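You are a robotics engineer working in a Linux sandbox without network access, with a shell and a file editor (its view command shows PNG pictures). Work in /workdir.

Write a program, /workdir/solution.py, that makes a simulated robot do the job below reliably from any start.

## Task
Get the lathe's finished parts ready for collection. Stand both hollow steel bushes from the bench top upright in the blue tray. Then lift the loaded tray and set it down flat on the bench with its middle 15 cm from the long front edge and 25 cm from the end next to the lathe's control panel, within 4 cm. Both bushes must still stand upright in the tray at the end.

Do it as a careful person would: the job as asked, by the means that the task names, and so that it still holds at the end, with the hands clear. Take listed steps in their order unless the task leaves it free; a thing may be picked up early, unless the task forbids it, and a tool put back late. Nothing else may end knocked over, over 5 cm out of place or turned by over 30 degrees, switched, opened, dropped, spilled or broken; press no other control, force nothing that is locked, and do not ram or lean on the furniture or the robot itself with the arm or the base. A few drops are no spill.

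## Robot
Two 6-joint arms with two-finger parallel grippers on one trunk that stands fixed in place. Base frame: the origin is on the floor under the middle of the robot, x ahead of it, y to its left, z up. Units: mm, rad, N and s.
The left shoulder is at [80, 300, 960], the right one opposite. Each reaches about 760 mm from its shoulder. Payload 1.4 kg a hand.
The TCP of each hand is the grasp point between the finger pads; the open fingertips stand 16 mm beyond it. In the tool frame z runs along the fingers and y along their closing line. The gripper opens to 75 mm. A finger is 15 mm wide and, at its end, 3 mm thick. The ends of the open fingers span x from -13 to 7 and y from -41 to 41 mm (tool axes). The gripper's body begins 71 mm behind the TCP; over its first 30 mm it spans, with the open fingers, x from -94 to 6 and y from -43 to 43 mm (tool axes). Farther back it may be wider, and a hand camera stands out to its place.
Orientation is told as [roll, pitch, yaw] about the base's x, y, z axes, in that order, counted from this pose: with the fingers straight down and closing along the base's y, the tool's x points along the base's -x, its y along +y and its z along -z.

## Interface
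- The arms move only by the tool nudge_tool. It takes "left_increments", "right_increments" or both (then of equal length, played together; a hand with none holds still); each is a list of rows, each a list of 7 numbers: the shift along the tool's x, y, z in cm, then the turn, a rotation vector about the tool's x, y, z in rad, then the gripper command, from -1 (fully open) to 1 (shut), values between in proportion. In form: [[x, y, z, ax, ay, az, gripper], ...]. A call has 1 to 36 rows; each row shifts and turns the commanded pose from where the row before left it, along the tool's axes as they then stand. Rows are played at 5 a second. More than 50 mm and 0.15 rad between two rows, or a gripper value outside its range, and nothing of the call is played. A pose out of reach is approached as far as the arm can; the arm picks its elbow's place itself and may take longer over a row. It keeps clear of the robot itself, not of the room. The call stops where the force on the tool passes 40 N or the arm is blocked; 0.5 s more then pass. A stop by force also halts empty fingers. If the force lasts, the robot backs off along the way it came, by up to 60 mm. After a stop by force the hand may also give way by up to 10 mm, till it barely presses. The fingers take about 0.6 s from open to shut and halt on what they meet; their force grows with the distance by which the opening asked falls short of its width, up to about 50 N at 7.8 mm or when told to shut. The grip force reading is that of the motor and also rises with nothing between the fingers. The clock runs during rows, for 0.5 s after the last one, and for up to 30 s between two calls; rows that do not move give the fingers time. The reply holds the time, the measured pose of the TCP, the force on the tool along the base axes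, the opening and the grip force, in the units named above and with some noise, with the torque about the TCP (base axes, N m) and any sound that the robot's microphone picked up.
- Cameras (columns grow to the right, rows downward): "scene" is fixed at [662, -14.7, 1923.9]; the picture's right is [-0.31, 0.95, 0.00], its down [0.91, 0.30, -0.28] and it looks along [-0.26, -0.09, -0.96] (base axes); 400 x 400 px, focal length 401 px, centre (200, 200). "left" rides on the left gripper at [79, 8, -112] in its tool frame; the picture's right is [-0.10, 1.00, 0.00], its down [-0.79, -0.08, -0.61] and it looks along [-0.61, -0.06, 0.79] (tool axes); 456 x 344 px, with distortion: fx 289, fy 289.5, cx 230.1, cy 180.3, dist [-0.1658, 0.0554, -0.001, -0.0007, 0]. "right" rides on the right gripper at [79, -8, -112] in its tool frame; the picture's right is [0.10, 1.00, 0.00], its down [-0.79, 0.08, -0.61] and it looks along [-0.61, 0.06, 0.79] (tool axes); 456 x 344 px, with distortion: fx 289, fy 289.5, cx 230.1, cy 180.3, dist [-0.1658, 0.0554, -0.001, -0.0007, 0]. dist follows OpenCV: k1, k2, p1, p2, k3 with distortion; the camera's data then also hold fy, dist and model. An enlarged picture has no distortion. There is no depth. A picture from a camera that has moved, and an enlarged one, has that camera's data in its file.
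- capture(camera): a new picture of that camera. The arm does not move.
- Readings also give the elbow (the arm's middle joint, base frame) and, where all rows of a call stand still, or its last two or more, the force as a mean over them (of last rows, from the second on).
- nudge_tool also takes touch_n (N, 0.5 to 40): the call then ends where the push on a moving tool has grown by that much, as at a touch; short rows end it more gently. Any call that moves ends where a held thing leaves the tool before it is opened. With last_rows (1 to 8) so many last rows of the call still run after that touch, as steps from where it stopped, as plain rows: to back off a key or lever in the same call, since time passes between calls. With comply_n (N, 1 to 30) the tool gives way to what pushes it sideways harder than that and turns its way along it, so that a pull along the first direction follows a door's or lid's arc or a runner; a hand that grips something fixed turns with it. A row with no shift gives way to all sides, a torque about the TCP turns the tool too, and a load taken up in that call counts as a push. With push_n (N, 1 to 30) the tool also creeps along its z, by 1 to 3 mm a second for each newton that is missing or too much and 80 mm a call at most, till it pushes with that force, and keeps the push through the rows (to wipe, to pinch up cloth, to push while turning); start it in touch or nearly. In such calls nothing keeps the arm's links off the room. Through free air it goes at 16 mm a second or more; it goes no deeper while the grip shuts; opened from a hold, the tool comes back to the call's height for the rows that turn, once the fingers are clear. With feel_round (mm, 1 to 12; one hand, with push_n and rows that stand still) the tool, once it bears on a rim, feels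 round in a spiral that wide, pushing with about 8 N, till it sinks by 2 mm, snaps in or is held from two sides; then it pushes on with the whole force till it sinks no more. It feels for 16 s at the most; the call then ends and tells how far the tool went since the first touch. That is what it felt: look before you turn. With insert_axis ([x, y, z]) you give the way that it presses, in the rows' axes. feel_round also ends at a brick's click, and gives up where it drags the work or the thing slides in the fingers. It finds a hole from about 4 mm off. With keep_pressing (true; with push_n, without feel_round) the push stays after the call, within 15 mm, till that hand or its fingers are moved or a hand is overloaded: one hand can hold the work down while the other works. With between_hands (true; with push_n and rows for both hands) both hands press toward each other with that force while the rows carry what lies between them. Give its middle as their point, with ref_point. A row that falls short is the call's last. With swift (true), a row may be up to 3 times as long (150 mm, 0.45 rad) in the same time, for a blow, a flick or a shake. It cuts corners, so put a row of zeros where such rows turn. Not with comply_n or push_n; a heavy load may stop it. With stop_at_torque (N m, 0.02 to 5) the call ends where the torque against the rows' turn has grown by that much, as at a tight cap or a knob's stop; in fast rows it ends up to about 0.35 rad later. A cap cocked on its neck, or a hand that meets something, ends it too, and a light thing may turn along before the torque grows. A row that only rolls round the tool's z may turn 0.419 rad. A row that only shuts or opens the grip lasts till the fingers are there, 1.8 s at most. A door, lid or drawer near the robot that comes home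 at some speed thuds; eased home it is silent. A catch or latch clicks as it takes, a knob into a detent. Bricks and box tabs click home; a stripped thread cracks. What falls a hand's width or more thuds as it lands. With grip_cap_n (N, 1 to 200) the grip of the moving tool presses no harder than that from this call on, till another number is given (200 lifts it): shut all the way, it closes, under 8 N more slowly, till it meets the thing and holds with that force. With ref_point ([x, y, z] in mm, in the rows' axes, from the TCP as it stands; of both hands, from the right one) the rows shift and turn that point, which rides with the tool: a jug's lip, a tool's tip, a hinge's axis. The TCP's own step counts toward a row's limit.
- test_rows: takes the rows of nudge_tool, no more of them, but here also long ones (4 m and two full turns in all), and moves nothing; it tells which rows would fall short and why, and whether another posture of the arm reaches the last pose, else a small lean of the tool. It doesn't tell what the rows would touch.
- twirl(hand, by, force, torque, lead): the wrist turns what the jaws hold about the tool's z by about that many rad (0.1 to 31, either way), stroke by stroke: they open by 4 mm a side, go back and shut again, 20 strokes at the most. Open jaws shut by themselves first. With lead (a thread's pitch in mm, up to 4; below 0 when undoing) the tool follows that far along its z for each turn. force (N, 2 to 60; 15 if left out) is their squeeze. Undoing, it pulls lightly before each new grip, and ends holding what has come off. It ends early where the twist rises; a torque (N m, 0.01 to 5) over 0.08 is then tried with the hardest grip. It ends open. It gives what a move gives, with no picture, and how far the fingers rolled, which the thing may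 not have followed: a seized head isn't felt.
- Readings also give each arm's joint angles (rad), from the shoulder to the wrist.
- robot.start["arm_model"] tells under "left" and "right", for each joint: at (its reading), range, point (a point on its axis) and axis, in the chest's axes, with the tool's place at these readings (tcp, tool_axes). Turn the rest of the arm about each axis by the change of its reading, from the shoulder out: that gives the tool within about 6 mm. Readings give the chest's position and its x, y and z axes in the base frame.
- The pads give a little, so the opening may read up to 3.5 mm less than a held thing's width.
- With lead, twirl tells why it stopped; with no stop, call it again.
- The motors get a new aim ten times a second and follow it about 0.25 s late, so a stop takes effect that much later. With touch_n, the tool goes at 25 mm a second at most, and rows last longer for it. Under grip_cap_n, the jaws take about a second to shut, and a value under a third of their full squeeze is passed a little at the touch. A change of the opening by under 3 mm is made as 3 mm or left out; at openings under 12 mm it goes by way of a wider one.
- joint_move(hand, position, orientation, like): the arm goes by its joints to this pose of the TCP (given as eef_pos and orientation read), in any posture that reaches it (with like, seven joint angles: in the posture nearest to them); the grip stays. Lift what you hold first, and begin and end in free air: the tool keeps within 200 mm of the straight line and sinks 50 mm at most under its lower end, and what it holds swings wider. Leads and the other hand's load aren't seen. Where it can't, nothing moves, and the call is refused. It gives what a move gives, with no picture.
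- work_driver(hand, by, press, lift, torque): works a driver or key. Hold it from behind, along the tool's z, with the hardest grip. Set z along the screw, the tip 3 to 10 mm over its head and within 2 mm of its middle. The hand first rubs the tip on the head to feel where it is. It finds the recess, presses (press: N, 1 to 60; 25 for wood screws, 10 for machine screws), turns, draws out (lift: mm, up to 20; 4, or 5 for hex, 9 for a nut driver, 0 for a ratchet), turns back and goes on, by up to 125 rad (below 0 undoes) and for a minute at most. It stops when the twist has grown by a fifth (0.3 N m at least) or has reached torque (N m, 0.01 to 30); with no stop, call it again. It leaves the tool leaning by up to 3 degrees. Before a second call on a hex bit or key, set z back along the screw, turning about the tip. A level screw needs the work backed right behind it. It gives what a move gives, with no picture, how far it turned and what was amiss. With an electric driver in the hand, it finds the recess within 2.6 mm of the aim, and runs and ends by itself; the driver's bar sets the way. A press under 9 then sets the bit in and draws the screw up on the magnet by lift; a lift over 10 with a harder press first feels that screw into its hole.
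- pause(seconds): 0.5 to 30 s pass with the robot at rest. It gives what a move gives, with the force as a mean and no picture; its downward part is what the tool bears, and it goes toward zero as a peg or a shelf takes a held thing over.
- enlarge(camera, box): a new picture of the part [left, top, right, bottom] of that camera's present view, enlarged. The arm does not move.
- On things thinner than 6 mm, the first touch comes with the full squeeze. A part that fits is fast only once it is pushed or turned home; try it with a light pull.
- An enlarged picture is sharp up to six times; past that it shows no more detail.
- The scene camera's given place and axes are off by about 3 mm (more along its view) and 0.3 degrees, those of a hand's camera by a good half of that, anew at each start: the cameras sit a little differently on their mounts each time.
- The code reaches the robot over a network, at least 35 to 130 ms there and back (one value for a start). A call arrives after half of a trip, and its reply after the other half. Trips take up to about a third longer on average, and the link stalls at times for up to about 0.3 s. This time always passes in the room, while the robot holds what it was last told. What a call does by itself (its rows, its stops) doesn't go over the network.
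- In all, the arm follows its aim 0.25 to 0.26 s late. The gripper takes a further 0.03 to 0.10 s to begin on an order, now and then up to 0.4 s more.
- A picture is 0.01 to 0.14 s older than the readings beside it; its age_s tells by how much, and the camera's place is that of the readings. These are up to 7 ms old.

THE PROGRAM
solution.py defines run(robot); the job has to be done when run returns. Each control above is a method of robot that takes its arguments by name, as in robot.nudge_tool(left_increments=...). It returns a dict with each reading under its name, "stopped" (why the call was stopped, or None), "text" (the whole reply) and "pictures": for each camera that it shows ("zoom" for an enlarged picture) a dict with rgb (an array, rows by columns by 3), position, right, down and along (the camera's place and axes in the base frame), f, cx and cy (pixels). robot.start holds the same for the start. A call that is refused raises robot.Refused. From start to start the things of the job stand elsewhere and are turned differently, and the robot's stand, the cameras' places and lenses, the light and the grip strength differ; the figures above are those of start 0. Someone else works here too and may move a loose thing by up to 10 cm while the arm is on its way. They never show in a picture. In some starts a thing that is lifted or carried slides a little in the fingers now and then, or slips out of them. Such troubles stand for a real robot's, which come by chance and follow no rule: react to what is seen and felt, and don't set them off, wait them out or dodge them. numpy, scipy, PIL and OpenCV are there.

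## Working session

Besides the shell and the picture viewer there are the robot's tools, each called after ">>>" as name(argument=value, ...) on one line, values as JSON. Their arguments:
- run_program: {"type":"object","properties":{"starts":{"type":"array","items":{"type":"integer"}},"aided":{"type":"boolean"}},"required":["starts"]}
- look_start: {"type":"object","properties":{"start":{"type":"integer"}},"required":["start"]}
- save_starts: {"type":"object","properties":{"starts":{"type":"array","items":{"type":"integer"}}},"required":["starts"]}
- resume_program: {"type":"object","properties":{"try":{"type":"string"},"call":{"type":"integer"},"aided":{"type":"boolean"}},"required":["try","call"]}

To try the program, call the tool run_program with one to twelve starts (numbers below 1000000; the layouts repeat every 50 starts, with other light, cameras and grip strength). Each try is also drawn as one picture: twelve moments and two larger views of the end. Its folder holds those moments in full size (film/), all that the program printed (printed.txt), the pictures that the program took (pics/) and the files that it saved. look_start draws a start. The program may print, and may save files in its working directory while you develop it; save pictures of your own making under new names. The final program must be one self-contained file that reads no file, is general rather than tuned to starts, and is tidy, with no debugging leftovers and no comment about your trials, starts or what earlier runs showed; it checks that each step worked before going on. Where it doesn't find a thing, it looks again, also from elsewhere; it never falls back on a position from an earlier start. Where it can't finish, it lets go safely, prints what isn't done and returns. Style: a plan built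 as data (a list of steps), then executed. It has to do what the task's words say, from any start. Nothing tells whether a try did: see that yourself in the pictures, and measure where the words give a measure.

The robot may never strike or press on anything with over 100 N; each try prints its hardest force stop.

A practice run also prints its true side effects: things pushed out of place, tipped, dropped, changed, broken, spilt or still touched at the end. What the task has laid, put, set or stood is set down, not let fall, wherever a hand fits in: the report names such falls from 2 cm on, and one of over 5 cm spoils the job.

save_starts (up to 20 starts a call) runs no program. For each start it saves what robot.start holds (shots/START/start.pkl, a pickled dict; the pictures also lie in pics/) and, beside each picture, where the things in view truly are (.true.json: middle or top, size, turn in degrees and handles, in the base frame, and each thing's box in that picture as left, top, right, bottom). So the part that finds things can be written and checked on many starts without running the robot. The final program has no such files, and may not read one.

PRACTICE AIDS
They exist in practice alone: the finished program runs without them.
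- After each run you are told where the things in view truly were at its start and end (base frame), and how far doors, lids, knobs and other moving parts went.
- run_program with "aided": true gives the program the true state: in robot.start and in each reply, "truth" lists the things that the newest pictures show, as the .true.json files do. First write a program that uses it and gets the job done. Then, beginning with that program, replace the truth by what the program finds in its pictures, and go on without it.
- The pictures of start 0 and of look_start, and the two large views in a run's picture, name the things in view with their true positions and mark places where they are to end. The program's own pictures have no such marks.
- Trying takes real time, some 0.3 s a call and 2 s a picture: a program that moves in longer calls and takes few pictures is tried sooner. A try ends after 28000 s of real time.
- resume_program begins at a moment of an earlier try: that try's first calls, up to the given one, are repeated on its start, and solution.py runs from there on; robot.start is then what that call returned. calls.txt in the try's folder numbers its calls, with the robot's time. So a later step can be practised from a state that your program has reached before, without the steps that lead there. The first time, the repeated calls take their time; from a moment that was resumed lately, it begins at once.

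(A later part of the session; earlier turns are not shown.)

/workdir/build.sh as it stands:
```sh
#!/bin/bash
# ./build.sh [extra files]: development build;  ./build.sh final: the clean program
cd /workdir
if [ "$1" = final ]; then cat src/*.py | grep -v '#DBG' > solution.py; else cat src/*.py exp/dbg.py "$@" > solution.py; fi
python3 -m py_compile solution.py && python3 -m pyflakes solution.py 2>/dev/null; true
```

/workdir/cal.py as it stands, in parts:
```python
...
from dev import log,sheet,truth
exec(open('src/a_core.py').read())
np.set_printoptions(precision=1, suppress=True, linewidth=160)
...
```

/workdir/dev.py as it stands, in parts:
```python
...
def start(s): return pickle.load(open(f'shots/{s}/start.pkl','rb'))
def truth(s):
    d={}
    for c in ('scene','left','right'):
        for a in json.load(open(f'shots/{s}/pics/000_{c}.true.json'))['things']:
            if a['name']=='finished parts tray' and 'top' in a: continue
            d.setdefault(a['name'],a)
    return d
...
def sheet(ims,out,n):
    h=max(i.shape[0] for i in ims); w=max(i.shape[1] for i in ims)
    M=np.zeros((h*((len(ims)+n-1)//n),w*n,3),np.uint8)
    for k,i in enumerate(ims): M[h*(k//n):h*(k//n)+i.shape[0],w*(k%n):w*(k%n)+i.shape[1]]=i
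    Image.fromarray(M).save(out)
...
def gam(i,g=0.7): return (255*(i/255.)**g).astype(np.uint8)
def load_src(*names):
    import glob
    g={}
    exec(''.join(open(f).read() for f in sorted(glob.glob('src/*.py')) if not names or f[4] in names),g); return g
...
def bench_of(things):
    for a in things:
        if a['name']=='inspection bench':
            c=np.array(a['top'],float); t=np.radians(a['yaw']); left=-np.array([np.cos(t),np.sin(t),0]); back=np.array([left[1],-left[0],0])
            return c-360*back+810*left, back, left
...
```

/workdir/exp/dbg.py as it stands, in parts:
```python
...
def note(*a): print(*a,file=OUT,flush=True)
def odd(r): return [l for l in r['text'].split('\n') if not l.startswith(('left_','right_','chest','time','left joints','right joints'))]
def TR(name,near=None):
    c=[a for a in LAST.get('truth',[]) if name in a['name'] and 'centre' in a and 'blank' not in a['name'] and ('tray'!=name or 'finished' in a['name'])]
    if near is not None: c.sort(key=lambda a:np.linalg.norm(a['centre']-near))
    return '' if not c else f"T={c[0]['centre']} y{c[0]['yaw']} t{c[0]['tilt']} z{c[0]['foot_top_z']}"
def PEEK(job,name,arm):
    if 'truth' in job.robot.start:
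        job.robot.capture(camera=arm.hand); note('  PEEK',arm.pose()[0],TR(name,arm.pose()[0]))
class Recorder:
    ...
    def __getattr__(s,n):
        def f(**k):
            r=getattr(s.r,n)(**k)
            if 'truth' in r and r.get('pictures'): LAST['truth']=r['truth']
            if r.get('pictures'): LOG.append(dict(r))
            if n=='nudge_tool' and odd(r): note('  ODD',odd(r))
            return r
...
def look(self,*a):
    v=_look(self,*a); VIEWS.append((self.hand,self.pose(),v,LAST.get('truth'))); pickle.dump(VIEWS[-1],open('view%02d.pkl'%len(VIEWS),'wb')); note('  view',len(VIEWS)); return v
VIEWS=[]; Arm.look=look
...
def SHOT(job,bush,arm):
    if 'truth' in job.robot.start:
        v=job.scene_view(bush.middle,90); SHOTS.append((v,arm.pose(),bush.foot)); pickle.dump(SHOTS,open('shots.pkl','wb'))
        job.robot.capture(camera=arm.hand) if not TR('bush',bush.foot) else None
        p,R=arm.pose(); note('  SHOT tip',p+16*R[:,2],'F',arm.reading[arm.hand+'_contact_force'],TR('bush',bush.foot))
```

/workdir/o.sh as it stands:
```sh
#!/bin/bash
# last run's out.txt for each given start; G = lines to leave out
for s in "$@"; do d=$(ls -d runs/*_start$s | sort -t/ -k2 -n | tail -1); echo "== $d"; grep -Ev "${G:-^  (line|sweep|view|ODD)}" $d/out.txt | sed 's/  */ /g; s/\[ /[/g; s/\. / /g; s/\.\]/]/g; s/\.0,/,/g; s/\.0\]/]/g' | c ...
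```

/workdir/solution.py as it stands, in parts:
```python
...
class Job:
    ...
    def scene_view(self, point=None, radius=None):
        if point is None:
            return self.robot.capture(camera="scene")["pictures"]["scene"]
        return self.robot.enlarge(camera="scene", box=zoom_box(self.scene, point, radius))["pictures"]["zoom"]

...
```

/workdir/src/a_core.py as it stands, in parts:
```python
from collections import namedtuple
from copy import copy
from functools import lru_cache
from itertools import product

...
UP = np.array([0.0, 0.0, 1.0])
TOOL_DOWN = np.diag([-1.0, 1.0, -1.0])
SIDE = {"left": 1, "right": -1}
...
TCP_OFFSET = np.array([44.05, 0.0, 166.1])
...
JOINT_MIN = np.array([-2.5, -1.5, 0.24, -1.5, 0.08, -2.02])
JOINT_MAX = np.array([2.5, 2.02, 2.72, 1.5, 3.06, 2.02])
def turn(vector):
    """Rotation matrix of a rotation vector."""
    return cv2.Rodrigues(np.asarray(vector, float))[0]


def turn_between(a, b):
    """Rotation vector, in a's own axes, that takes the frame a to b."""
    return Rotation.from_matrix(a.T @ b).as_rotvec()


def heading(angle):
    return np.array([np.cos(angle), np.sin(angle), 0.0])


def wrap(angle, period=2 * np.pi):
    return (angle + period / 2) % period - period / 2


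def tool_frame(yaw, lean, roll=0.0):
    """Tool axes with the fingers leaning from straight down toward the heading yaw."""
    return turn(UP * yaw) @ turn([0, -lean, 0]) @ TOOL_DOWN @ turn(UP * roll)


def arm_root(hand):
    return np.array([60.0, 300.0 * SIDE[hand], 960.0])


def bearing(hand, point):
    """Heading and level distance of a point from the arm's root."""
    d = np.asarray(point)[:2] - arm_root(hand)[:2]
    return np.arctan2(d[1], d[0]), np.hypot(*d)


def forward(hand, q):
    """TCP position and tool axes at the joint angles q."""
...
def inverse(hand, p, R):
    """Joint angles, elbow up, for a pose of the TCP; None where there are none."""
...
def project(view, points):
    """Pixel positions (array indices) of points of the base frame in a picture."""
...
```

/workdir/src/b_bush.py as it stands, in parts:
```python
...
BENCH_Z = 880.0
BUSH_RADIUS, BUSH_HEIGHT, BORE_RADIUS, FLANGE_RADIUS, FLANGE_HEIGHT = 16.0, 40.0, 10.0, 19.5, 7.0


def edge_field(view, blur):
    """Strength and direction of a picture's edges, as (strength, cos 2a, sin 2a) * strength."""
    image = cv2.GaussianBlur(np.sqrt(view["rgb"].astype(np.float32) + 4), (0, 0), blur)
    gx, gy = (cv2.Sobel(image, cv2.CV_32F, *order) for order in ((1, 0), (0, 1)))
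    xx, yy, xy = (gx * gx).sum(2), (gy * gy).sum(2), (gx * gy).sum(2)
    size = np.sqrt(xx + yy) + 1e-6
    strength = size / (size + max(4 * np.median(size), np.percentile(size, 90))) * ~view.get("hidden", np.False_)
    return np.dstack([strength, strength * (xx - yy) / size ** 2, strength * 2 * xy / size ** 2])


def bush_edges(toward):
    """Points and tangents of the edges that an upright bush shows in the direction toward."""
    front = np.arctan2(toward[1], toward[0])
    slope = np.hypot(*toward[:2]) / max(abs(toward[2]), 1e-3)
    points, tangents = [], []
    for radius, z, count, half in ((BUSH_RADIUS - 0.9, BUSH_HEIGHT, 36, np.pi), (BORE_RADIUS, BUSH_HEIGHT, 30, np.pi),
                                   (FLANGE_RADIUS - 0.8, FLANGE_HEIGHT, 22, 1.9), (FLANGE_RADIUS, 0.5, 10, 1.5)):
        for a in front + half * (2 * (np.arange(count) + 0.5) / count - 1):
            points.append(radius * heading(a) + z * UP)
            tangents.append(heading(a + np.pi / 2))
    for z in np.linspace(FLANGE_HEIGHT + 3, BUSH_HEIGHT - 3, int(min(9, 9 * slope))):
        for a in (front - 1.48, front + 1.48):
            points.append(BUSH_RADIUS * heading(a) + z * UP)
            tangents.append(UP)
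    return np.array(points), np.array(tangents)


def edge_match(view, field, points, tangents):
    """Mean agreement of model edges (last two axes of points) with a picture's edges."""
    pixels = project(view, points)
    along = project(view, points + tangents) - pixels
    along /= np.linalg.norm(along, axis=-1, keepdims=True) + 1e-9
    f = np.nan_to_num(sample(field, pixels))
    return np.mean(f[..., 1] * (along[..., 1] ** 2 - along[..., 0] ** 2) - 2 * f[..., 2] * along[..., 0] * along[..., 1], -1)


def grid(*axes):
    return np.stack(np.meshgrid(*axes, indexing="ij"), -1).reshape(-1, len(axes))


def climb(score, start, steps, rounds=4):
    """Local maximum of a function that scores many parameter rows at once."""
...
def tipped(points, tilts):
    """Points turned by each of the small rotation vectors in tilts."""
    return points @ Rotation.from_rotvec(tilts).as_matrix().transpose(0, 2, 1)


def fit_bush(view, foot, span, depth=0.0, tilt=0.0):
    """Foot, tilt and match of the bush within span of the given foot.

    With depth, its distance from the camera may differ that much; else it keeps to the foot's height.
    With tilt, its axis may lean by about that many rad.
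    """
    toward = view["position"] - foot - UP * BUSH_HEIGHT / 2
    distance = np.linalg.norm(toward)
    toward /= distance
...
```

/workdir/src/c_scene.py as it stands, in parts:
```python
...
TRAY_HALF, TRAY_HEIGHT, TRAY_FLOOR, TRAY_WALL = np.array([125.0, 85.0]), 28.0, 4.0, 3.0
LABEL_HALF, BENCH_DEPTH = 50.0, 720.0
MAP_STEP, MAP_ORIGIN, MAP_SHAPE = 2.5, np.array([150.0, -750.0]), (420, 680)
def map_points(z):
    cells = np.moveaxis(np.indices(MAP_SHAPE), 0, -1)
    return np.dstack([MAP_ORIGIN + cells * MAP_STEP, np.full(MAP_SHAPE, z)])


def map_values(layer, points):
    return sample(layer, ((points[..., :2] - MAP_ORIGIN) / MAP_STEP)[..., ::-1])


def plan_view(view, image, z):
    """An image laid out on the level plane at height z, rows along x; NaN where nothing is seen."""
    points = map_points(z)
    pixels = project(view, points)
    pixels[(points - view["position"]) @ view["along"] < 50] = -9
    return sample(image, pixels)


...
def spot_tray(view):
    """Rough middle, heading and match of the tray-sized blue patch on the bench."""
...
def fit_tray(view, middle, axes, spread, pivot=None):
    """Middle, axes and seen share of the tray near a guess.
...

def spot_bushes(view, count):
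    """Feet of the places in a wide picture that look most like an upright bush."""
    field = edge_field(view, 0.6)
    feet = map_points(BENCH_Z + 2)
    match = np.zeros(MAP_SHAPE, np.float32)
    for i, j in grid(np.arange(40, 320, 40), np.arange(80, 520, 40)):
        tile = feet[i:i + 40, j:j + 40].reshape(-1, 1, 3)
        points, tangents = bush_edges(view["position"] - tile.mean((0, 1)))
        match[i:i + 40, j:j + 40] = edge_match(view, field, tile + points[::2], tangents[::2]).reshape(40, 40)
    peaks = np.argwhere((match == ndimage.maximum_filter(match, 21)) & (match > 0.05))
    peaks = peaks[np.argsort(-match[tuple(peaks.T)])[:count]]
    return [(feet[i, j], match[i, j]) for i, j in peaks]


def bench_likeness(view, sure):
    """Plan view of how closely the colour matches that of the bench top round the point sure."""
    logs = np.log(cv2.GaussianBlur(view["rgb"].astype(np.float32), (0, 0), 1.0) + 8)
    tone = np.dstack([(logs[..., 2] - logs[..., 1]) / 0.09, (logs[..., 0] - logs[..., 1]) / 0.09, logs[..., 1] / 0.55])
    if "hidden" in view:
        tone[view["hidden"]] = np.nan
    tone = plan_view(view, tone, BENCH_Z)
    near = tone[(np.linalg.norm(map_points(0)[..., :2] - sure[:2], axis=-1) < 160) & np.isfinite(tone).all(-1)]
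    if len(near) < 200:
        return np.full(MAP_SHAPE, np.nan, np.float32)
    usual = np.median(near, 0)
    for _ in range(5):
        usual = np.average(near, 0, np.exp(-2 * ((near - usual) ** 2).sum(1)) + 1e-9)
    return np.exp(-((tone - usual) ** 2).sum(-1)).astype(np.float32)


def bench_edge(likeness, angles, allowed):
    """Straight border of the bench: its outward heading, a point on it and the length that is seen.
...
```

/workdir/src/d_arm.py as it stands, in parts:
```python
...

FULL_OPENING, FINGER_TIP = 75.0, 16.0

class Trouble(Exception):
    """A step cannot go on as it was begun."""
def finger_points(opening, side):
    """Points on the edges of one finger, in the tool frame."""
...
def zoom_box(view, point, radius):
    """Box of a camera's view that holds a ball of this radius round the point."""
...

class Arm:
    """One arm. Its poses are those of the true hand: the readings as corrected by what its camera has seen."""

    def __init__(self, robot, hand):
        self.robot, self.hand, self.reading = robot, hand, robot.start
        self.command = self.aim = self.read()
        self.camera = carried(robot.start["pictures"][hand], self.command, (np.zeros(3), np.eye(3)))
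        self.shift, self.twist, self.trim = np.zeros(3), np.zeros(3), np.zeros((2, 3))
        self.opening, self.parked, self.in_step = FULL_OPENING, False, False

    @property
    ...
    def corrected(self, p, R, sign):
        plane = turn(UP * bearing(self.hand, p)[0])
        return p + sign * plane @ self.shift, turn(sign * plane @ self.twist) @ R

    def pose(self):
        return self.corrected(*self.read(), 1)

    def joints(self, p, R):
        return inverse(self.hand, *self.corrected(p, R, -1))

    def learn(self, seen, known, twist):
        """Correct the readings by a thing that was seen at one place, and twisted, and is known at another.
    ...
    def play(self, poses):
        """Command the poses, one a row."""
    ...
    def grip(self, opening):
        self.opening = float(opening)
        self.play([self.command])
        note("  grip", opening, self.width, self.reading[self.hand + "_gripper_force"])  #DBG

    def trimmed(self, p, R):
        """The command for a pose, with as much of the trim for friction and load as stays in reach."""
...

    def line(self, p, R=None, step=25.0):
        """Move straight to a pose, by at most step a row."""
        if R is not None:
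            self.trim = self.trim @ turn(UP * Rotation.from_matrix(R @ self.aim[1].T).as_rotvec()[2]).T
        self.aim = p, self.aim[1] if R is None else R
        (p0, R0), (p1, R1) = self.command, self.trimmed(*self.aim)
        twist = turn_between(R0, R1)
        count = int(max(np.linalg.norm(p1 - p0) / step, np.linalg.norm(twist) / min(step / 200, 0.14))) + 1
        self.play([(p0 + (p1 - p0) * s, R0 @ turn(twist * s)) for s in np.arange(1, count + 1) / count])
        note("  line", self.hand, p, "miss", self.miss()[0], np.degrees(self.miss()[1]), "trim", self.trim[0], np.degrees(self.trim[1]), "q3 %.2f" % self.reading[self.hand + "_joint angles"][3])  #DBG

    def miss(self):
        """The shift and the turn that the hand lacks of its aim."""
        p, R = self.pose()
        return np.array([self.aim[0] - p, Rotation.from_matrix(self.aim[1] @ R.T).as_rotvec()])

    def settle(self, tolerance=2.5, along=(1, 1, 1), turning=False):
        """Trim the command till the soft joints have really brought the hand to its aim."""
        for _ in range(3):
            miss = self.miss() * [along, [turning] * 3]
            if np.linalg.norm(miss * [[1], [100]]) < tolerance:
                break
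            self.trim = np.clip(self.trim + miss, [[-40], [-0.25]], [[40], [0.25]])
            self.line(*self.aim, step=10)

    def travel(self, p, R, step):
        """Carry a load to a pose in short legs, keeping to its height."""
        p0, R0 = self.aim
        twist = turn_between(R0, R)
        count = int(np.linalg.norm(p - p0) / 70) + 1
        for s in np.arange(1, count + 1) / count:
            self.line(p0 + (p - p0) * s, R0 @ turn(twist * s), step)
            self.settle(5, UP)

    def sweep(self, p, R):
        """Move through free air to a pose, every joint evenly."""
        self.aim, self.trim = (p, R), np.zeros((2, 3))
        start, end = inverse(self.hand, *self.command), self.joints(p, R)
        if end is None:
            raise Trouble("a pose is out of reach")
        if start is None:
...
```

```bash
cd /workdir && cat dev.py; cat t5.py; G='^  view' ./o.sh 43
```

```text
import pickle,json,numpy as np,cv2
from PIL import Image,ImageDraw
def start(s): return pickle.load(open(f'shots/{s}/start.pkl','rb'))
def truth(s):
    d={}
    for c in ('scene','left','right'):
        for a in json.load(open(f'shots/{s}/pics/000_{c}.true.json'))['things']:
            if a['name']=='finished parts tray' and 'top' in a: continue
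            d.setdefault(a['name'],a)
    return d
def proj(p,P):
    d=np.asarray(P,float)-p['position']
    z=d@p['along']; x=d@p['right']/z; y=d@p['down']/z
    if 'dist' in p:
        k1,k2,p1,p2,k3=p['dist']; r=x*x+y*y; g=1+k1*r+k2*r*r+k3*r**3
        x,y=x*g+2*p1*x*y+p2*(r+2*x*x), y*g+p1*(r+2*y*y)+2*p2*x*y
    return np.stack([p['cx']+p['f']*x,p['cy']+p.get('fy',p['f'])*y],-1)
def ortho(p,z,x0,x1,y0,y1,res):
    X,Y=np.meshgrid(np.arange(x1,x0,-res),np.arange(y1,y0,-res),indexing='ij')
    uv=proj(p,np.stack([X,Y,np.full(X.shape,z)],-1)).astype(np.float32)-0.5
    return cv2.remap(p['rgb'],uv[...,0],uv[...,1],cv2.INTER_CUBIC)
def sheet(ims,out,n):
    h=max(i.shape[0] for i in ims); w=max(i.shape[1] for i in ims)
    M=np.zeros((h*((len(ims)+n-1)//n),w*n,3),np.uint8)
    for k,i in enumerate(ims): M[h*(k//n):h*(k//n)+i.shape[0],w*(k%n):w*(k%n)+i.shape[1]]=i
    Image.fromarray(M).save(out)
def log(run): return pickle.load(open(f'runs/{run}/log.pkl','rb'))
def gam(i,g=0.7): return (255*(i/255.)**g).astype(np.uint8)
def load_src(*names):
    import glob
    g={}
    exec(''.join(open(f).read() for f in sorted(glob.glob('src/*.py')) if not names or f[4] in names),g); return g
def draw_bush(G,v,foot,lean=(0,0,0),k=1):
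    im=cv2.resize(v['rgb'],None,fx=k,fy=k,interpolation=cv2.INTER_CUBIC)
    t=v['position']-foot; P,_=G['bush_edges'](t/np.linalg.norm(t))
    for u in G['project'](v,P@G['turn'](lean).T+foot): cv2.circle(im,tuple(np.round(((u+.5)*k-.5)*16).astype(int)),14,(255,0,0),-1,cv2.LINE_AA,4)
    return im
BENCH={22:None,30:(690,-360),44:(690,-360)}
def bench_of(things):
    for a in things:
        if a['name']=='inspection bench':
            c=np.array(a['top'],float); t=np.radians(a['yaw']); left=-np.array([np.cos(t),np.sin(t),0]); back=np.array([left[1],-left[0],0])
            return c-360*back+810*left, back, left
import glob
def surveys():
    out={}
    for d in sorted(glob.glob('runs/01[34]_start*')):
        out[int(d.split('start')[1])]={t:r for t,r in pickle.load(open(d+'/log.pkl','rb'))}
    return out
from dev import *
import time
G=load_src(); G['note']=lambda *a:None; globals().update(G); np.set_printoptions(precision=0,suppress=True,linewidth=150); rad=np.radians
for s in range(50):
    r=start(s)
    class R_: start=r
    arms=[Arm(R_,h) for h in SIDE]
    for a in arms: pass
    T=truth(s); t=T['finished parts tray']; b=Bench(); b.tray=np.array(t['centre'])-[0,0,14]; b.tray_axes=turn(UP*rad(t['yaw']))
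    B=bench_of(T.values()) or bench_of([dict(name='inspection bench',top=[690,{22:-410,30:-310}.get(s%50,-360),880],yaw=-90)])
    b.front,b.back,b.goal=B[0],B[1],B[0]+150*B[1]-250*B[2]
    b.bushes=[Bush(np.array(T[n]['centre'])-[0,0,20]) for n in ('coolant-wet bush','turned bush')]
    t0=time.time(); c=b.plan_carry(arms); t1=time.time()
    P=[b.plan_loading(arms,x,c.spots) for x in b.bushes]
    print(s,c.arm.hand[0],'%.0f'%c.cost,c.point,'lean %.0f turn %.0f'%(np.degrees(np.arccos(-c.axes[2,2])),np.degrees(turn_between(b.tray_axes,c.end_axes)[2])),'|',*['%s r%.0f c%.0f l%.0f;'%(p.arm.hand[0],bearing(p.arm.hand,p.bush.foot)[1],p.cost,np.degrees(p.lean)) for p in P],'%.1f %.1f'%(t1-t0,time.time()-t1))
    for p in P:
        if p.cost>14:
            t0=time.time(); q=b.plan_pull(arms,p.bush); out=heading(bearing(q.arm.hand,p.bush.foot)[0])
            print('     PULL c%.0f beyond %.0f lean %.0f'%(q.cost,(q.offset+16*q.axes[:,2])@out,np.degrees(np.arccos(-q.axes[2,2]))),q.stroke,'%.0f'%bearing(q.arm.hand,p.bush.foot+q.stroke)[1],np.round(100*q.arm.joints(p.bush.foot+q.offset,q.axes)),'%.1f'%(time.time()-t0))
== runs/016_start43
 line left [393.9 299.3 985 ] miss [0.2 0.7 5.8] [-0 -0.8 0.2] trim [0 0 0] [0 0 0] q3 1.29
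 sweep left [174.1 544.7 1020 ] miss [-0.4 -0 -0.8] q [-1.1 -0.1 1.8 1.2 1.6 -0 ]
 line right [397.5 -301.1 985 ] miss [1 0.7 5.7] [0 -0.7 0 ] trim [0 0 0] [0 0 0] q3 1.30
 sweep right [174.1 -544.7 1020 ] miss [1 1.7 -0.6] q [-1.1 -0.1 1.8 1.2 1.6 -0 ]
 tray [586 -5.4 880 ] 90.0 match 0.98 share 1.00 T=[584, -10, 894] y-90.0 t0 z[880, 908]
 bush [826.8 169.2 880 ] 0.74 T=[824, 163, 900] y-162.0 t0 z[880, 920]
 bush [559.2 -221.2 880 ] 0.83 T=[558, -225, 900] y107.0 t0 z[880, 920]
 front 180.0 [481 7.4 880 ] 757.4753928462675
STEP find the tray's place on the bench
 end [606 504.6 880 ] 192.2385761200254
 goal [631 254.6 880 ]
 tray [586.1 -5.3 880 ] 90.0 match 0.98 share 1.00 T=[584, -10, 894] y-90.0 t0 z[880, 908]
 bush [826.8 169.2 880 ] 0.75 T=[824, 163, 900] y-162.0 t0 z[880, 920]
 bush [559.2 -221.2 880 ] 0.83 T=[558, -225, 900] y107.0 t0 z[880, 920]
STEP stand the first bush in the tray
PLAN right [559.2 -221.2 880 ] cost 2.3 lean 38 | carry 23.9 left [0 83.5 22.3]
 sweep right [514.2 -228.4 987.5] miss [-4.2 0.6 -0 ] q [0.2 0.3 1.5 0.6 1.6 -0 ]
 sight bush [6.2 -9.2 5.7] [-4 -0.5 0 ] 0.60 T=[558, -225, 900] y107.0 t0 z[880, 920]
 learn right [-5 2.9 -5.4] [4 -0.2 0 ]
 line right [538.8 -224.5 935 ] miss [3 1.3 -0.8] [-0.4 -0.1 0.1] trim [0 0 0] [0 0 0] q3 1.56
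 line right [538.8 -224.5 935 ] miss [-0.9 -0.4 -0.1] [-0.3 0 0.1] trim [3 1.3 -0.8] [0 0 0] q3 1.54
 sight bush [-0.3 1.4 -0.4] [0.6 -1.6 0 ] 0.63 T=[558, -225, 900] y107.0 t0 z[880, 920]
 learn right [-3.3 1.9 -4.4] [3.6 1.5 -0.1]
 line right [559.2 -221.2 908 ] miss [-2.6 -0.4 -5.1] [-0.1 0.5 0.2] trim [3 1.3 -0.8] [0 0 0] q3 1.55
 line right [559.2 -221.2 908 ] miss [-1.8 -0.6 -1.2] [-0 0.5 0.1] trim [0.4 0.8 -5.9] [0 0 0] q3 1.56
 grip 0 30.8 52.9
 line right [559.2 -221.2 952 ] miss [4.8 1.5 13.5] [0.5 -2.9 0.1] trim [0.4 0.8 6.1] [0 0 0] q3 1.42
 line right [559.2 -221.2 952 ] miss [4.3 1.3 0.1] [0.5 -3 -0.1] trim [0.4 0.8 19.6] [0 0 0] q3 1.37
 PEEK [555 -222.5 951.9] T=[551, -227, 942] y107.0 t4 z[921, 964]
 line right [555.9 -172.6 952 ] miss [4.7 0.1 -14.5] [0.3 -1.3 -0.6] trim [0.4 0.8 19.6] [0 0 0] q3 1.32
 line right [555.9 -172.6 952 ] miss [4.8 -0.3 -3.9] [0.3 -1.3 -0.6] trim [0.4 0.8 5.1] [0 0 0] q3 1.36
 line right [552.6 -124 952 ] miss [4.6 1.3 -0.3] [0.3 -1.4 -0.5] trim [0.5 0.8 5.1] [0 0 0] q3 1.26
 line right [549.2 -75.4 952 ] miss [3.8 1.1 0.1] [0.2 -1.4 -0.6] trim [0.6 0.7 5.1] [0 0 0] q3 1.07
 tray [586.4 -5.1 880 ] 90.0 match 0.71 share 0.82 T=[584, -10, 894] y-90.0 t0 z[880, 908]
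 sight tray [-2.5 -2.5 1.9] [-0 0.5 1.3] 0.43 T=[584, -10, 894] y-90.0 t0 z[880, 908]
 learn right [-0.5 3.3 -6.3] [3.5 1 -1.3]
 line right [549.2 -75.4 952 ] miss [1.8 0.1 2 ] [0.1 -1 0.2] trim [0.6 0.7 5.1] [0 0 0] q3 1.07
 line right [549.2 -75.4 952 ] miss [2.9 1.1 1.9] [0.5 -1.5 -0 ] trim [2.4 0.8 7.1] [0 0 0] q3 1.07
 line right [549.2 -75.4 952 ] miss [0.5 -0.4 -3.3] [0.4 -1 -0.1] trim [5.3 1.9 9 ] [0 0 0] q3 1.04
 line right [549.2 -75.4 952 ] miss [-0.1 -0.3 -2.4] [0.4 -1.1 -0.1] trim [5.8 1.5 5.7] [0 0 0] q3 1.03
 PEEK [549.3 -75.2 954.4] T=[545, -80, 944] y94.0 t2 z[924, 965]
 line right [549.2 -75.4 920 ] miss [-2 -0.8 -4.4] [0.4 -1 -0.1] trim [5.8 1.5 5.7] [0 0 0] q3 1.15
 line right [549.2 -75.4 920 ] miss [0.9 0.3 4.9] [0.7 -1.6 -0.2] trim [3.8 0.7 1.3] [0 0 0] q3 1.18
 line right [549.2 -75.4 920 ] miss [1.4 0.6 5 ] [0.7 -1.8 -0.3] trim [4.7 1.1 6.2] [0 0 0] q3 1.18
 line right [549.2 -75.4 920 ] miss [-0.9 -0.7 -3.5] [0.5 -1.2 -0.2] trim [6.1 1.7 11.3] [0 0 0] q3 1.15
 line right [549.2 -75.4 910 ] miss [-2.1 -1 -4.5] [0.3 -0.9 -0.2] trim [6.1 1.7 5.3] [0 0 0] q3 1.19
 PEEK [551.3 -74.5 914.5] T=[547, -80, 904] y94.0 t1 z[884, 925]
 wanted [549.2 -75.4 884 ]
 grip 54.0 53.9 0.0
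 line right [531.1 -73.7 968.8] miss [-5.8 -1.4 6.1] [0.4 -1.1 -0.4] trim [6.1 1.7 5.3] [0 0 0] q3 1.07
 line right [531.1 -73.7 985 ] miss [-1.3 0.1 9.4] [0.3 -1 -0.5] trim [0 0 0] [0 0 0] q3 1.06
 sweep right [174.1 -544.7 1020 ] miss [2.6 -3.2 -1.7] q [-1.1 -0.1 1.7 1.2 1.6 -0 ]
 tray [586 -5.3 880 ] 90.0 match 0.93 share 1.00 T=[584, -10, 894] y-90.0 t0 z[880, 908]
 bush [548.2 -75.5 884 ] 0.76 T=[547, -80, 904] y94.0 t0 z[884, 924]
 bush [826.8 169.2 880 ] 0.75 T=[824, 163, 900] y-162.0 t0 z[880, 920]
STEP stand the second bush in the tray
PLAN left [826.8 169.2 880 ] cost inf lean 20 | carry 23.8 left [-0 83.5 22.3]
 sweep left [767.6 175.5 970.2] miss [-1.7 0.2 2.6] q [0.2 1 1.2 -0.5 1.8 1.6]
 sight bush [5.4 -3.5 -13.5] [-2.1 -0.4 0 ] 0.45 T=[824, 163, 900] y-162.0 t0 z[880, 920]
 learn left [-4.6 -1.1 14.2] [2 0.7 0 ]
 line left [782.4 173 951.2] miss [1.9 2.4 -4 ] [-0.5 -0.1 0.2] trim [0 0 0] [0 0 0] q3 1.06
 line left [782.4 173 951.2] miss [-0.8 0.2 0.7] [-0.5 -0.1 0.2] trim [1.9 2.4 -4 ] [0 0 0] q3 1.04
 sight bush [0.6 -1.2 1.2] [0.7 2.3 0 ] 0.45 T=[824, 163, 900] y-162.0 t0 z[880, 920]
 learn left [-8.3 0.3 11 ] [1.7 -1.7 0 ]
```

```bash
cd /workdir && ls runs/016_start20/pics | grep -v json | tr '\n' ' ' | cut -c1-900; cat > t6.py <<'E'
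from dev import *
G=load_src(); G['note']=lambda *a:None; globals().update(G); np.set_printoptions(precision=0,suppress=True,linewidth=150)
import glob
out=[]
for s in range(50):
    T=truth(s)
    out.append('%d:'%s+','.join('%s%.0f'%(n[0],min(bearing(h,np.array(T[n]['centre']))[1] for h in SIDE)) for n in ('coolant-wet bush','turned bush') if min(bearing(h,np.array(T[n]['centre']))[1] for h in SIDE)>640))
print(' '.join(o for o in out if o[-1]!=':'))
res=[]
for d in sorted(glob.glob('shots/*')):
    s=int(d.split('/')[1]); v=start(s)['pictures']['scene']; T=truth(s)
    B=bench_of(T.values()) or bench_of([dict(name='inspection bench',top=[690,{22:-410,30:-310}.get(s%50,-360),880],yaw=-90)])
    g=B[0]+150*B[1]-250*B[2]; P=g+grid(np.linspace(-85,85,9),np.linspace(-125,125,11))@np.array([B[1],B[2]])
    u=project(v,P); res.append((round(((u>0)&(u<np.array(v['rgb'].shape[1::-1]))).all(1).mean(),2),s))
print(len(res),sorted(res)[:14])
E
python3 t6.py
```

```text
000_left.png 000_right.png 000_scene.png 008_scene.png 009_zoom.png 010_zoom.png 011_scene.png 012_zoom.png 013_zoom.png 016_zoom.png 021_zoom.png 030_scene.png 031_zoom.png 032_zoom.png 035_zoom.png 038_zoom.png 044_right.png 053_scene.png 054_zoom.png 055_zoom.png 056_zoom.png 057_zoom.png 058_zoom.png 059_zoom.png 062_zoom.png 067_zoom.png 081_scene.png 082_zoom.png 083_zoom.png 084_zoom.png 085_zoom.png 086_zoom.png 087_zoom.png 090_zoom.png 095_zoom.png 103_scene.png 104_zoom.png 105_zoom.png 106_zoom.png 107_zoom.png 108_zoom.png 109_zoom.png 112_zoom.png 115_zoom.png 117_zoom.png 119_zoom.png 122_zoom.png 124_zoom.png 126_zoom.png 131_scene.png 132_zoom.png 133_zoom.png 134_zoom.png 135_zoom.png 136_zoom.png 137_zoom.png 139_zoom.png 145_zoom.png 155_left.png 165_scene.png 166_left.png 171_left.png 175_left.png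 181_scene.png 182_zoom.png 183_zoom.png 184_zoom.png 185_zoom.png 186_
3:c643 4:c719 8:c769 10:c655 13:c749 16:c697 19:c643 20:c731 21:c670 23:c735 24:c715 25:c641 26:c729 29:c712 30:c714 31:c771 32:c732 33:c682 35:c655 37:c642 38:c680 39:c645,t778 40:c647 41:c732 43:c776
50 [(np.float64(0.88), 13), (np.float64(1.0), 0), (np.float64(1.0), 1), (np.float64(1.0), 2), (np.float64(1.0), 3), (np.float64(1.0), 4), (np.float64(1.0), 5), (np.float64(1.0), 6), (np.float64(1.0), 7), (np.float64(1.0), 8), (np.float64(1.0), 9), (np.float64(1.0), 10), (np.float64(1.0), 11), (np.float64(1.0), 12)]
```

```bash
cd /workdir && python3 -c "
from dev import *
a=np.array(Image.open('runs/016_start20/pics/011_scene.png'))[...,:3];b=np.array(Image.open('runs/016_start20/pics/053_scene.png'))[...,:3]
d=np.clip(np.abs(cv2.GaussianBlur(a.astype(np.float32)-b,(0,0),1)).sum(2)*3,0,255).astype(np.uint8)
sheet([cv2.resize(x,None,fx=1.6,fy=1.6,interpolation=cv2.INTER_CUBIC) for x in (gam(b),np.dstack([d]*3))],'v.png',2)"
```

```text
(no output)
```

View /workdir/v.png

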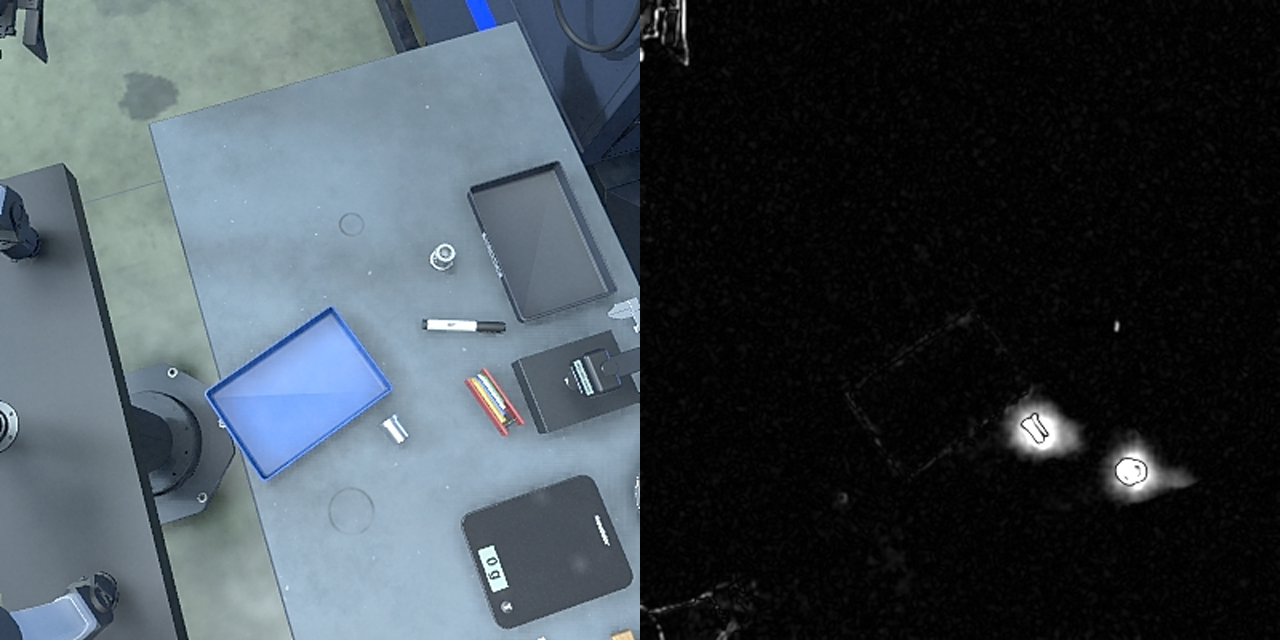

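```bash
cd /workdir && cp -r src src_old1 && python3 - <<'E'
import re
# ---------- b_bush
s=open('src/b_bush.py').read()
s=s.replace('''FLANGE_HEIGHT = 16.0, 40.0, 10.0, 19.5, 7.0

''','''FLANGE_HEIGHT = 16.0, 40.0, 10.0, 19.5, 7.0
LYING_TILT, LYING_HEIGHT = np.radians(96), 17.5


class Bush:
    """A bush by its middle and its axis, which points away from the flange."""

    def __init__(self, middle, axis=UP):
        self.middle, self.axis = middle, axis

    @classmethod
    def standing(cls, ground):
        return cls(ground + BUSH_HEIGHT / 2 * UP)

    @classmethod
    def lying(cls, ground, yaw):
        return cls(ground + LYING_HEIGHT * UP, np.sin(LYING_TILT) * heading(yaw) + np.cos(LYING_TILT) * UP)

    @property
    def upright(self):
        return self.axis[2] > 0.7

    @property
    def foot(self):
        return self.middle - self.axis * BUSH_HEIGHT / 2

    @property
    def yaw(self):
        return np.arctan2(self.axis[1], self.axis[0])

    @property
    def frame(self):
        return turn(UP * self.yaw) @ turn([0, np.arccos(np.clip(self.axis[2], -1, 1)), 0])

    def rims(self):
        """Points round both its ends."""
        ends = ((FLANGE_RADIUS, 0), (BUSH_RADIUS, BUSH_HEIGHT))
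        points = [radius * heading(a) + z * UP for radius, z in ends for a in np.arange(12) * np.pi / 6]
        return self.foot + np.array(points) @ self.frame.T

    def edges(self, eye):
        """Points, counted from its middle, and tangents of the edges that it shows from eye."""
        toward = (eye - self.middle) @ self.frame
        front = np.arctan2(toward[1], toward[0])
        slope = np.hypot(*toward[:2]) / max(abs(toward[2]), 1e-3)
        if toward[2] > 0:
            arcs = ((BUSH_RADIUS - 0.9, BUSH_HEIGHT, 36, np.pi), (BORE_RADIUS, BUSH_HEIGHT, 30, np.pi),
                    (FLANGE_RADIUS - 0.8, FLANGE_HEIGHT, 22, 1.9), (FLANGE_RADIUS, 0.5, 10, 1.5))
        else:
            arcs = ((FLANGE_RADIUS - 0.6, 0, 36, np.pi), (BORE_RADIUS, 0, 24, np.pi),
                    (FLANGE_RADIUS, FLANGE_HEIGHT - 0.5, 16, 1.5), (BUSH_RADIUS, BUSH_HEIGHT - 0.5, 16, 1.5))
        points, tangents = [], []
        for radius, z, count, half in arcs:
            count = int(count * (np.clip(2.5 / (slope + 1e-3), 0.35, 1) if half == np.pi else 1))
            for a in front + half * (2 * (np.arange(count) + 0.5) / count - 1):
                points.append(radius * heading(a) + z * UP)
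                tangents.append(heading(a + np.pi / 2))
        sides = [(BUSH_RADIUS, z) for z in np.linspace(FLANGE_HEIGHT + 3, BUSH_HEIGHT - 3, int(min(12, 9 * slope)))]
        for radius, z in sides + [(FLANGE_RADIUS, z) for z in (2, 3.5, 5) if slope > 2]:
            for a in (front - 1.5, front + 1.5):
                points.append(radius * heading(a) + z * UP)
                tangents.append(UP)
        return (np.array(points) - UP * BUSH_HEIGHT / 2) @ self.frame.T, np.array(tangents) @ self.frame.T

''')
s=s[:s.index('def bush_edges')]+s[s.index('def edge_match'):s.index('def fit_bush')]+'''def fit_bush(view, guesses, span, depth=0.0, tilt=0.0):
    """The bush that best matches a picture within span of one of the guesses, and that match.

    With depth, its distance from the camera may differ that much; else it keeps to the guess's height.
    With tilt, its axis may differ by about that many rad.
    """
    toward = view["position"] - guesses[0].middle
    distance = np.linalg.norm(toward)
    toward /= distance
    across = np.cross(UP, toward)
    across /= np.linalg.norm(across)
    axes = np.array([across, np.cross(toward, across), toward] if depth else np.eye(3))
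    coarse, fine = (edge_field(view, max(blur * view["f"] / distance, 0.7)) for blur in (0.7, 0.3))
    models = [(guess, *guess.edges(view["position"])) for guess in guesses]

    def posed(guess, points, rows):
        pivot = guess.axis * BUSH_HEIGHT / 4
        return tipped(points - pivot, rows[:, 3:] @ guess.frame.T[:2]) + pivot + guess.middle + (rows[:, :3] @ axes)[:, None]

    def score(field, model, rows):
        guess, points, tangents = model
        match = edge_match(view, field, posed(guess, points, rows), tangents)
        return match - 0.02 * (rows[:, 3:] ** 2).sum(1) / max(tilt, 1e-3) ** 2

    shifts = np.arange(-span, span + 0.1, 1.5)
    rows = grid(shifts, shifts, np.arange(-depth, depth + 0.1, distance / 20), [0], [0])
    values = np.array([np.concatenate([score(coarse, model, part) for part in np.array_split(rows, len(rows) // 4000 + 1)])
                       for model in models])
    steps = np.array([1, 1, distance / 40 if depth else 0, tilt / 2, tilt / 2])
    fits = []
    for _ in range(3 + len(models) // 6):
        which, index = np.unravel_index(np.argmax(values), values.shape)
        values[which, np.abs(rows[:, :2] - rows[index, :2]).max(1) < 2] = -1
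        row, _ = climb(partial(score, coarse, models[which]), rows[index], steps, 2)
        fits.append((guesses[which], *climb(partial(score, fine, models[which]), row, steps / 2, 3)))
    guess, row, match = max(fits, key=lambda fit: fit[2])
    middle, tip = posed(guess, np.array([np.zeros(3), guess.axis]), row[None])[0]
    return Bush(middle, tip - middle), match
'''
open('src/b_bush.py','w').write(s)
s=open('src/a_core.py').read()
s=s.replace('from copy import copy\nfrom functools import lru_cache\n','from contextlib import suppress\nfrom copy import copy\nfrom functools import lru_cache, partial\n')
s=s.replace('''def wrap(angle, period=2 * np.pi):
    return (angle + period / 2) % period - period / 2
''','''def between(start, end, count):
    """So many even steps from one pose to another, the start left out."""
    twist = turn_between(start[1], end[1])
    return [(start[0] + (end[0] - start[0]) * s, start[1] @ turn(twist * s)) for s in np.arange(1, count + 1) / count]


def step_count(start, end, shift, angle):
    """How many steps of at most this shift and angle lead from one pose to another."""
    return int(max(np.linalg.norm(end[0] - start[0]) / shift, np.linalg.norm(turn_between(start[1], end[1])) / angle)) + 1
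''')
open('src/a_core.py','w').write(s)
# ---------- c_scene
s=open('src/c_scene.py').read()
s=s.replace('LABEL_HALF, BENCH_DEPTH = 50.0, 720.0','LABEL_HALF = 50.0')
s=s[:s.index('def spot_bushes')]+'''def spot_bushes(view, axes, wanted):
    """Middles of the places in the wanted cells of the map that look most like a bush with one of these axes."""
    field = edge_field(view, 0.6 if "hidden" not in view else 1.5)
    middles = map_points(BENCH_Z + BUSH_HEIGHT / 2 + 1)
    match = np.zeros(MAP_SHAPE, np.float32)
    for i, j in grid(np.arange(40, 320, 40), np.arange(80, 520, 40)):
        tile = np.s_[i:i + 40, j:j + 40]
        for axis in axes if wanted[tile].any() else ():
            points, tangents = Bush(middles[i + 20, j + 20], axis).edges(view["position"])
            match[tile] = np.maximum(match[tile], edge_match(view, field, middles[tile][:, :, None] + points[::2], tangents[::2]))
    match *= wanted
    peaks = np.argwhere((match == ndimage.maximum_filter(match, 21)) & (match > 0.05))
    return middles[tuple(peaks[np.argsort(-match[tuple(peaks.T)])].T)]


def changes(view, earlier):
    """The cells of the map in which two pictures of the fixed camera differ."""
    difference = cv2.GaussianBlur(view["rgb"].astype(np.float32) - earlier["rgb"], (0, 0), 1.0)
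    size = np.abs(difference - np.median(difference, (0, 1))).sum(2)
    return np.nan_to_num(plan_view(view, cv2.GaussianBlur(size, (0, 0), view["f"] / 130), BENCH_Z + LYING_HEIGHT)) > 25


'''+s[s.index('def bench_likeness'):]
open('src/c_scene.py','w').write(s)

# ---------- d_arm
s=open('src/d_arm.py').read()
s=s.replace('''class Arm:
''','''class SceneCamera:
    def __init__(self, robot):
        self.robot = robot

    def look(self, point=None, radius=None):
        """A picture, whole or enlarged round a point."""
        if point is None:
            return self.robot.capture(camera="scene")["pictures"]["scene"]
        box = zoom_box(self.robot.start["pictures"]["scene"], point, radius)
        return self.robot.enlarge(camera="scene", box=box)["pictures"]["zoom"]


class Arm:
''')
s=s.replace('''        self.opening, self.parked, self.in_step = FULL_OPENING, False, False
''','''        self.opening, self.taken_at, self.parked, self.in_step = FULL_OPENING, None, False, False
''')
s=s[:s.index('    def line(self')]+'''    def line(self, p, R=None, step=25.0):
        """Move straight to a pose, by at most step a row."""
        R = self.aim[1] if R is None else R
        self.trim = self.trim @ turn(UP * (bearing(self.hand, p)[0] - bearing(self.hand, self.aim[0])[0])).T
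        end = self.trimmed(p, R)
        self.aim = p, R
        self.play(between(self.command, end, step_count(self.command, end, step, min(step / 200, 0.14))))
        note("  line", self.hand, p, "miss", self.miss()[0], np.degrees(self.miss()[1]), "trim", self.trim[0], np.degrees(self.trim[1]), "q3 %.2f" % self.reading[self.hand + "_joint angles"][3])  #DBG

    def miss(self):
        """The shift and the turn that the hand lacks of its aim."""
        p, R = self.pose()
        return np.array([self.aim[0] - p, Rotation.from_matrix(self.aim[1] @ R.T).as_rotvec()])

    def settle(self, tolerance, along=(1, 1, 1), turning=False, tries=3):
        """Trim the command till the soft joints have really brought the hand to its aim."""
        for _ in range(tries):
            miss = self.miss() * [along, [turning] * 3]
            if np.linalg.norm(miss * [[1], [100]]) < tolerance:
                break
            self.trim = np.clip(self.trim + miss, [[-40], [-0.25]], [[45], [0.25]])
            self.line(*self.aim, step=10)

    def travel(self, way, step, turning=False):
        """Carry a load from pose to pose, keeping to their heights."""
        for p, R in way:
            self.line(p, R, step)
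            self.settle(5, UP, turning)

    def commanded_joints(self):
        q = inverse(self.hand, *self.command)
        read = np.delete(self.reading[self.hand + "_joint angles"], 2)
        return np.clip(read, JOINT_MIN + 0.02, JOINT_MAX - 0.02) if q is None else q

    def swing(self, q):
        """Move through free air to these joint angles, every joint evenly."""
        self.aim, self.trim = self.corrected(*forward(self.hand, q), 1), np.zeros((2, 3))
        for count in range(1, 100):
            poses = [forward(self.hand, angles) for angles in np.linspace(self.commanded_joints(), q, count + 1)[1:]]
            if all(step_count(a, b, 45, 0.14) == 1 for a, b in zip([self.command] + poses, poses)):
                break
        self.play(poses)
        note("  sweep", self.hand, self.aim[0], "miss", self.miss()[0], "q", q)  #DBG

    def sweep(self, p, R):
        q = self.joints(p, R)
        if q is None:
            raise Trouble("a pose is out of reach")
        self.swing(q)

    def look_along(self, point, yaw):
        """Bring the hand low over a point of the bench, with its camera looking along the heading yaw."""
        poses = [(np.append(point[:2], 965), tool_frame(yaw, lean)) for lean in np.radians(np.arange(10, 51, 5))]
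        self.sweep(*min(poses, key=lambda pose: strain(self.joints(*pose)) + 9 * pose[1][2, 2]))

    def park(self):
        """Go up and aside, out of the scene camera's view of the bench."""
        if self.parked:
            return
        self.shift, self.twist = np.zeros(3), np.zeros(3)
        q = self.commanded_joints()
        if forward(self.hand, q)[0][2] < CLEAR_Z - 10:
            while forward(self.hand, q)[0][2] < CLEAR_Z:
                q[1] -= 0.01
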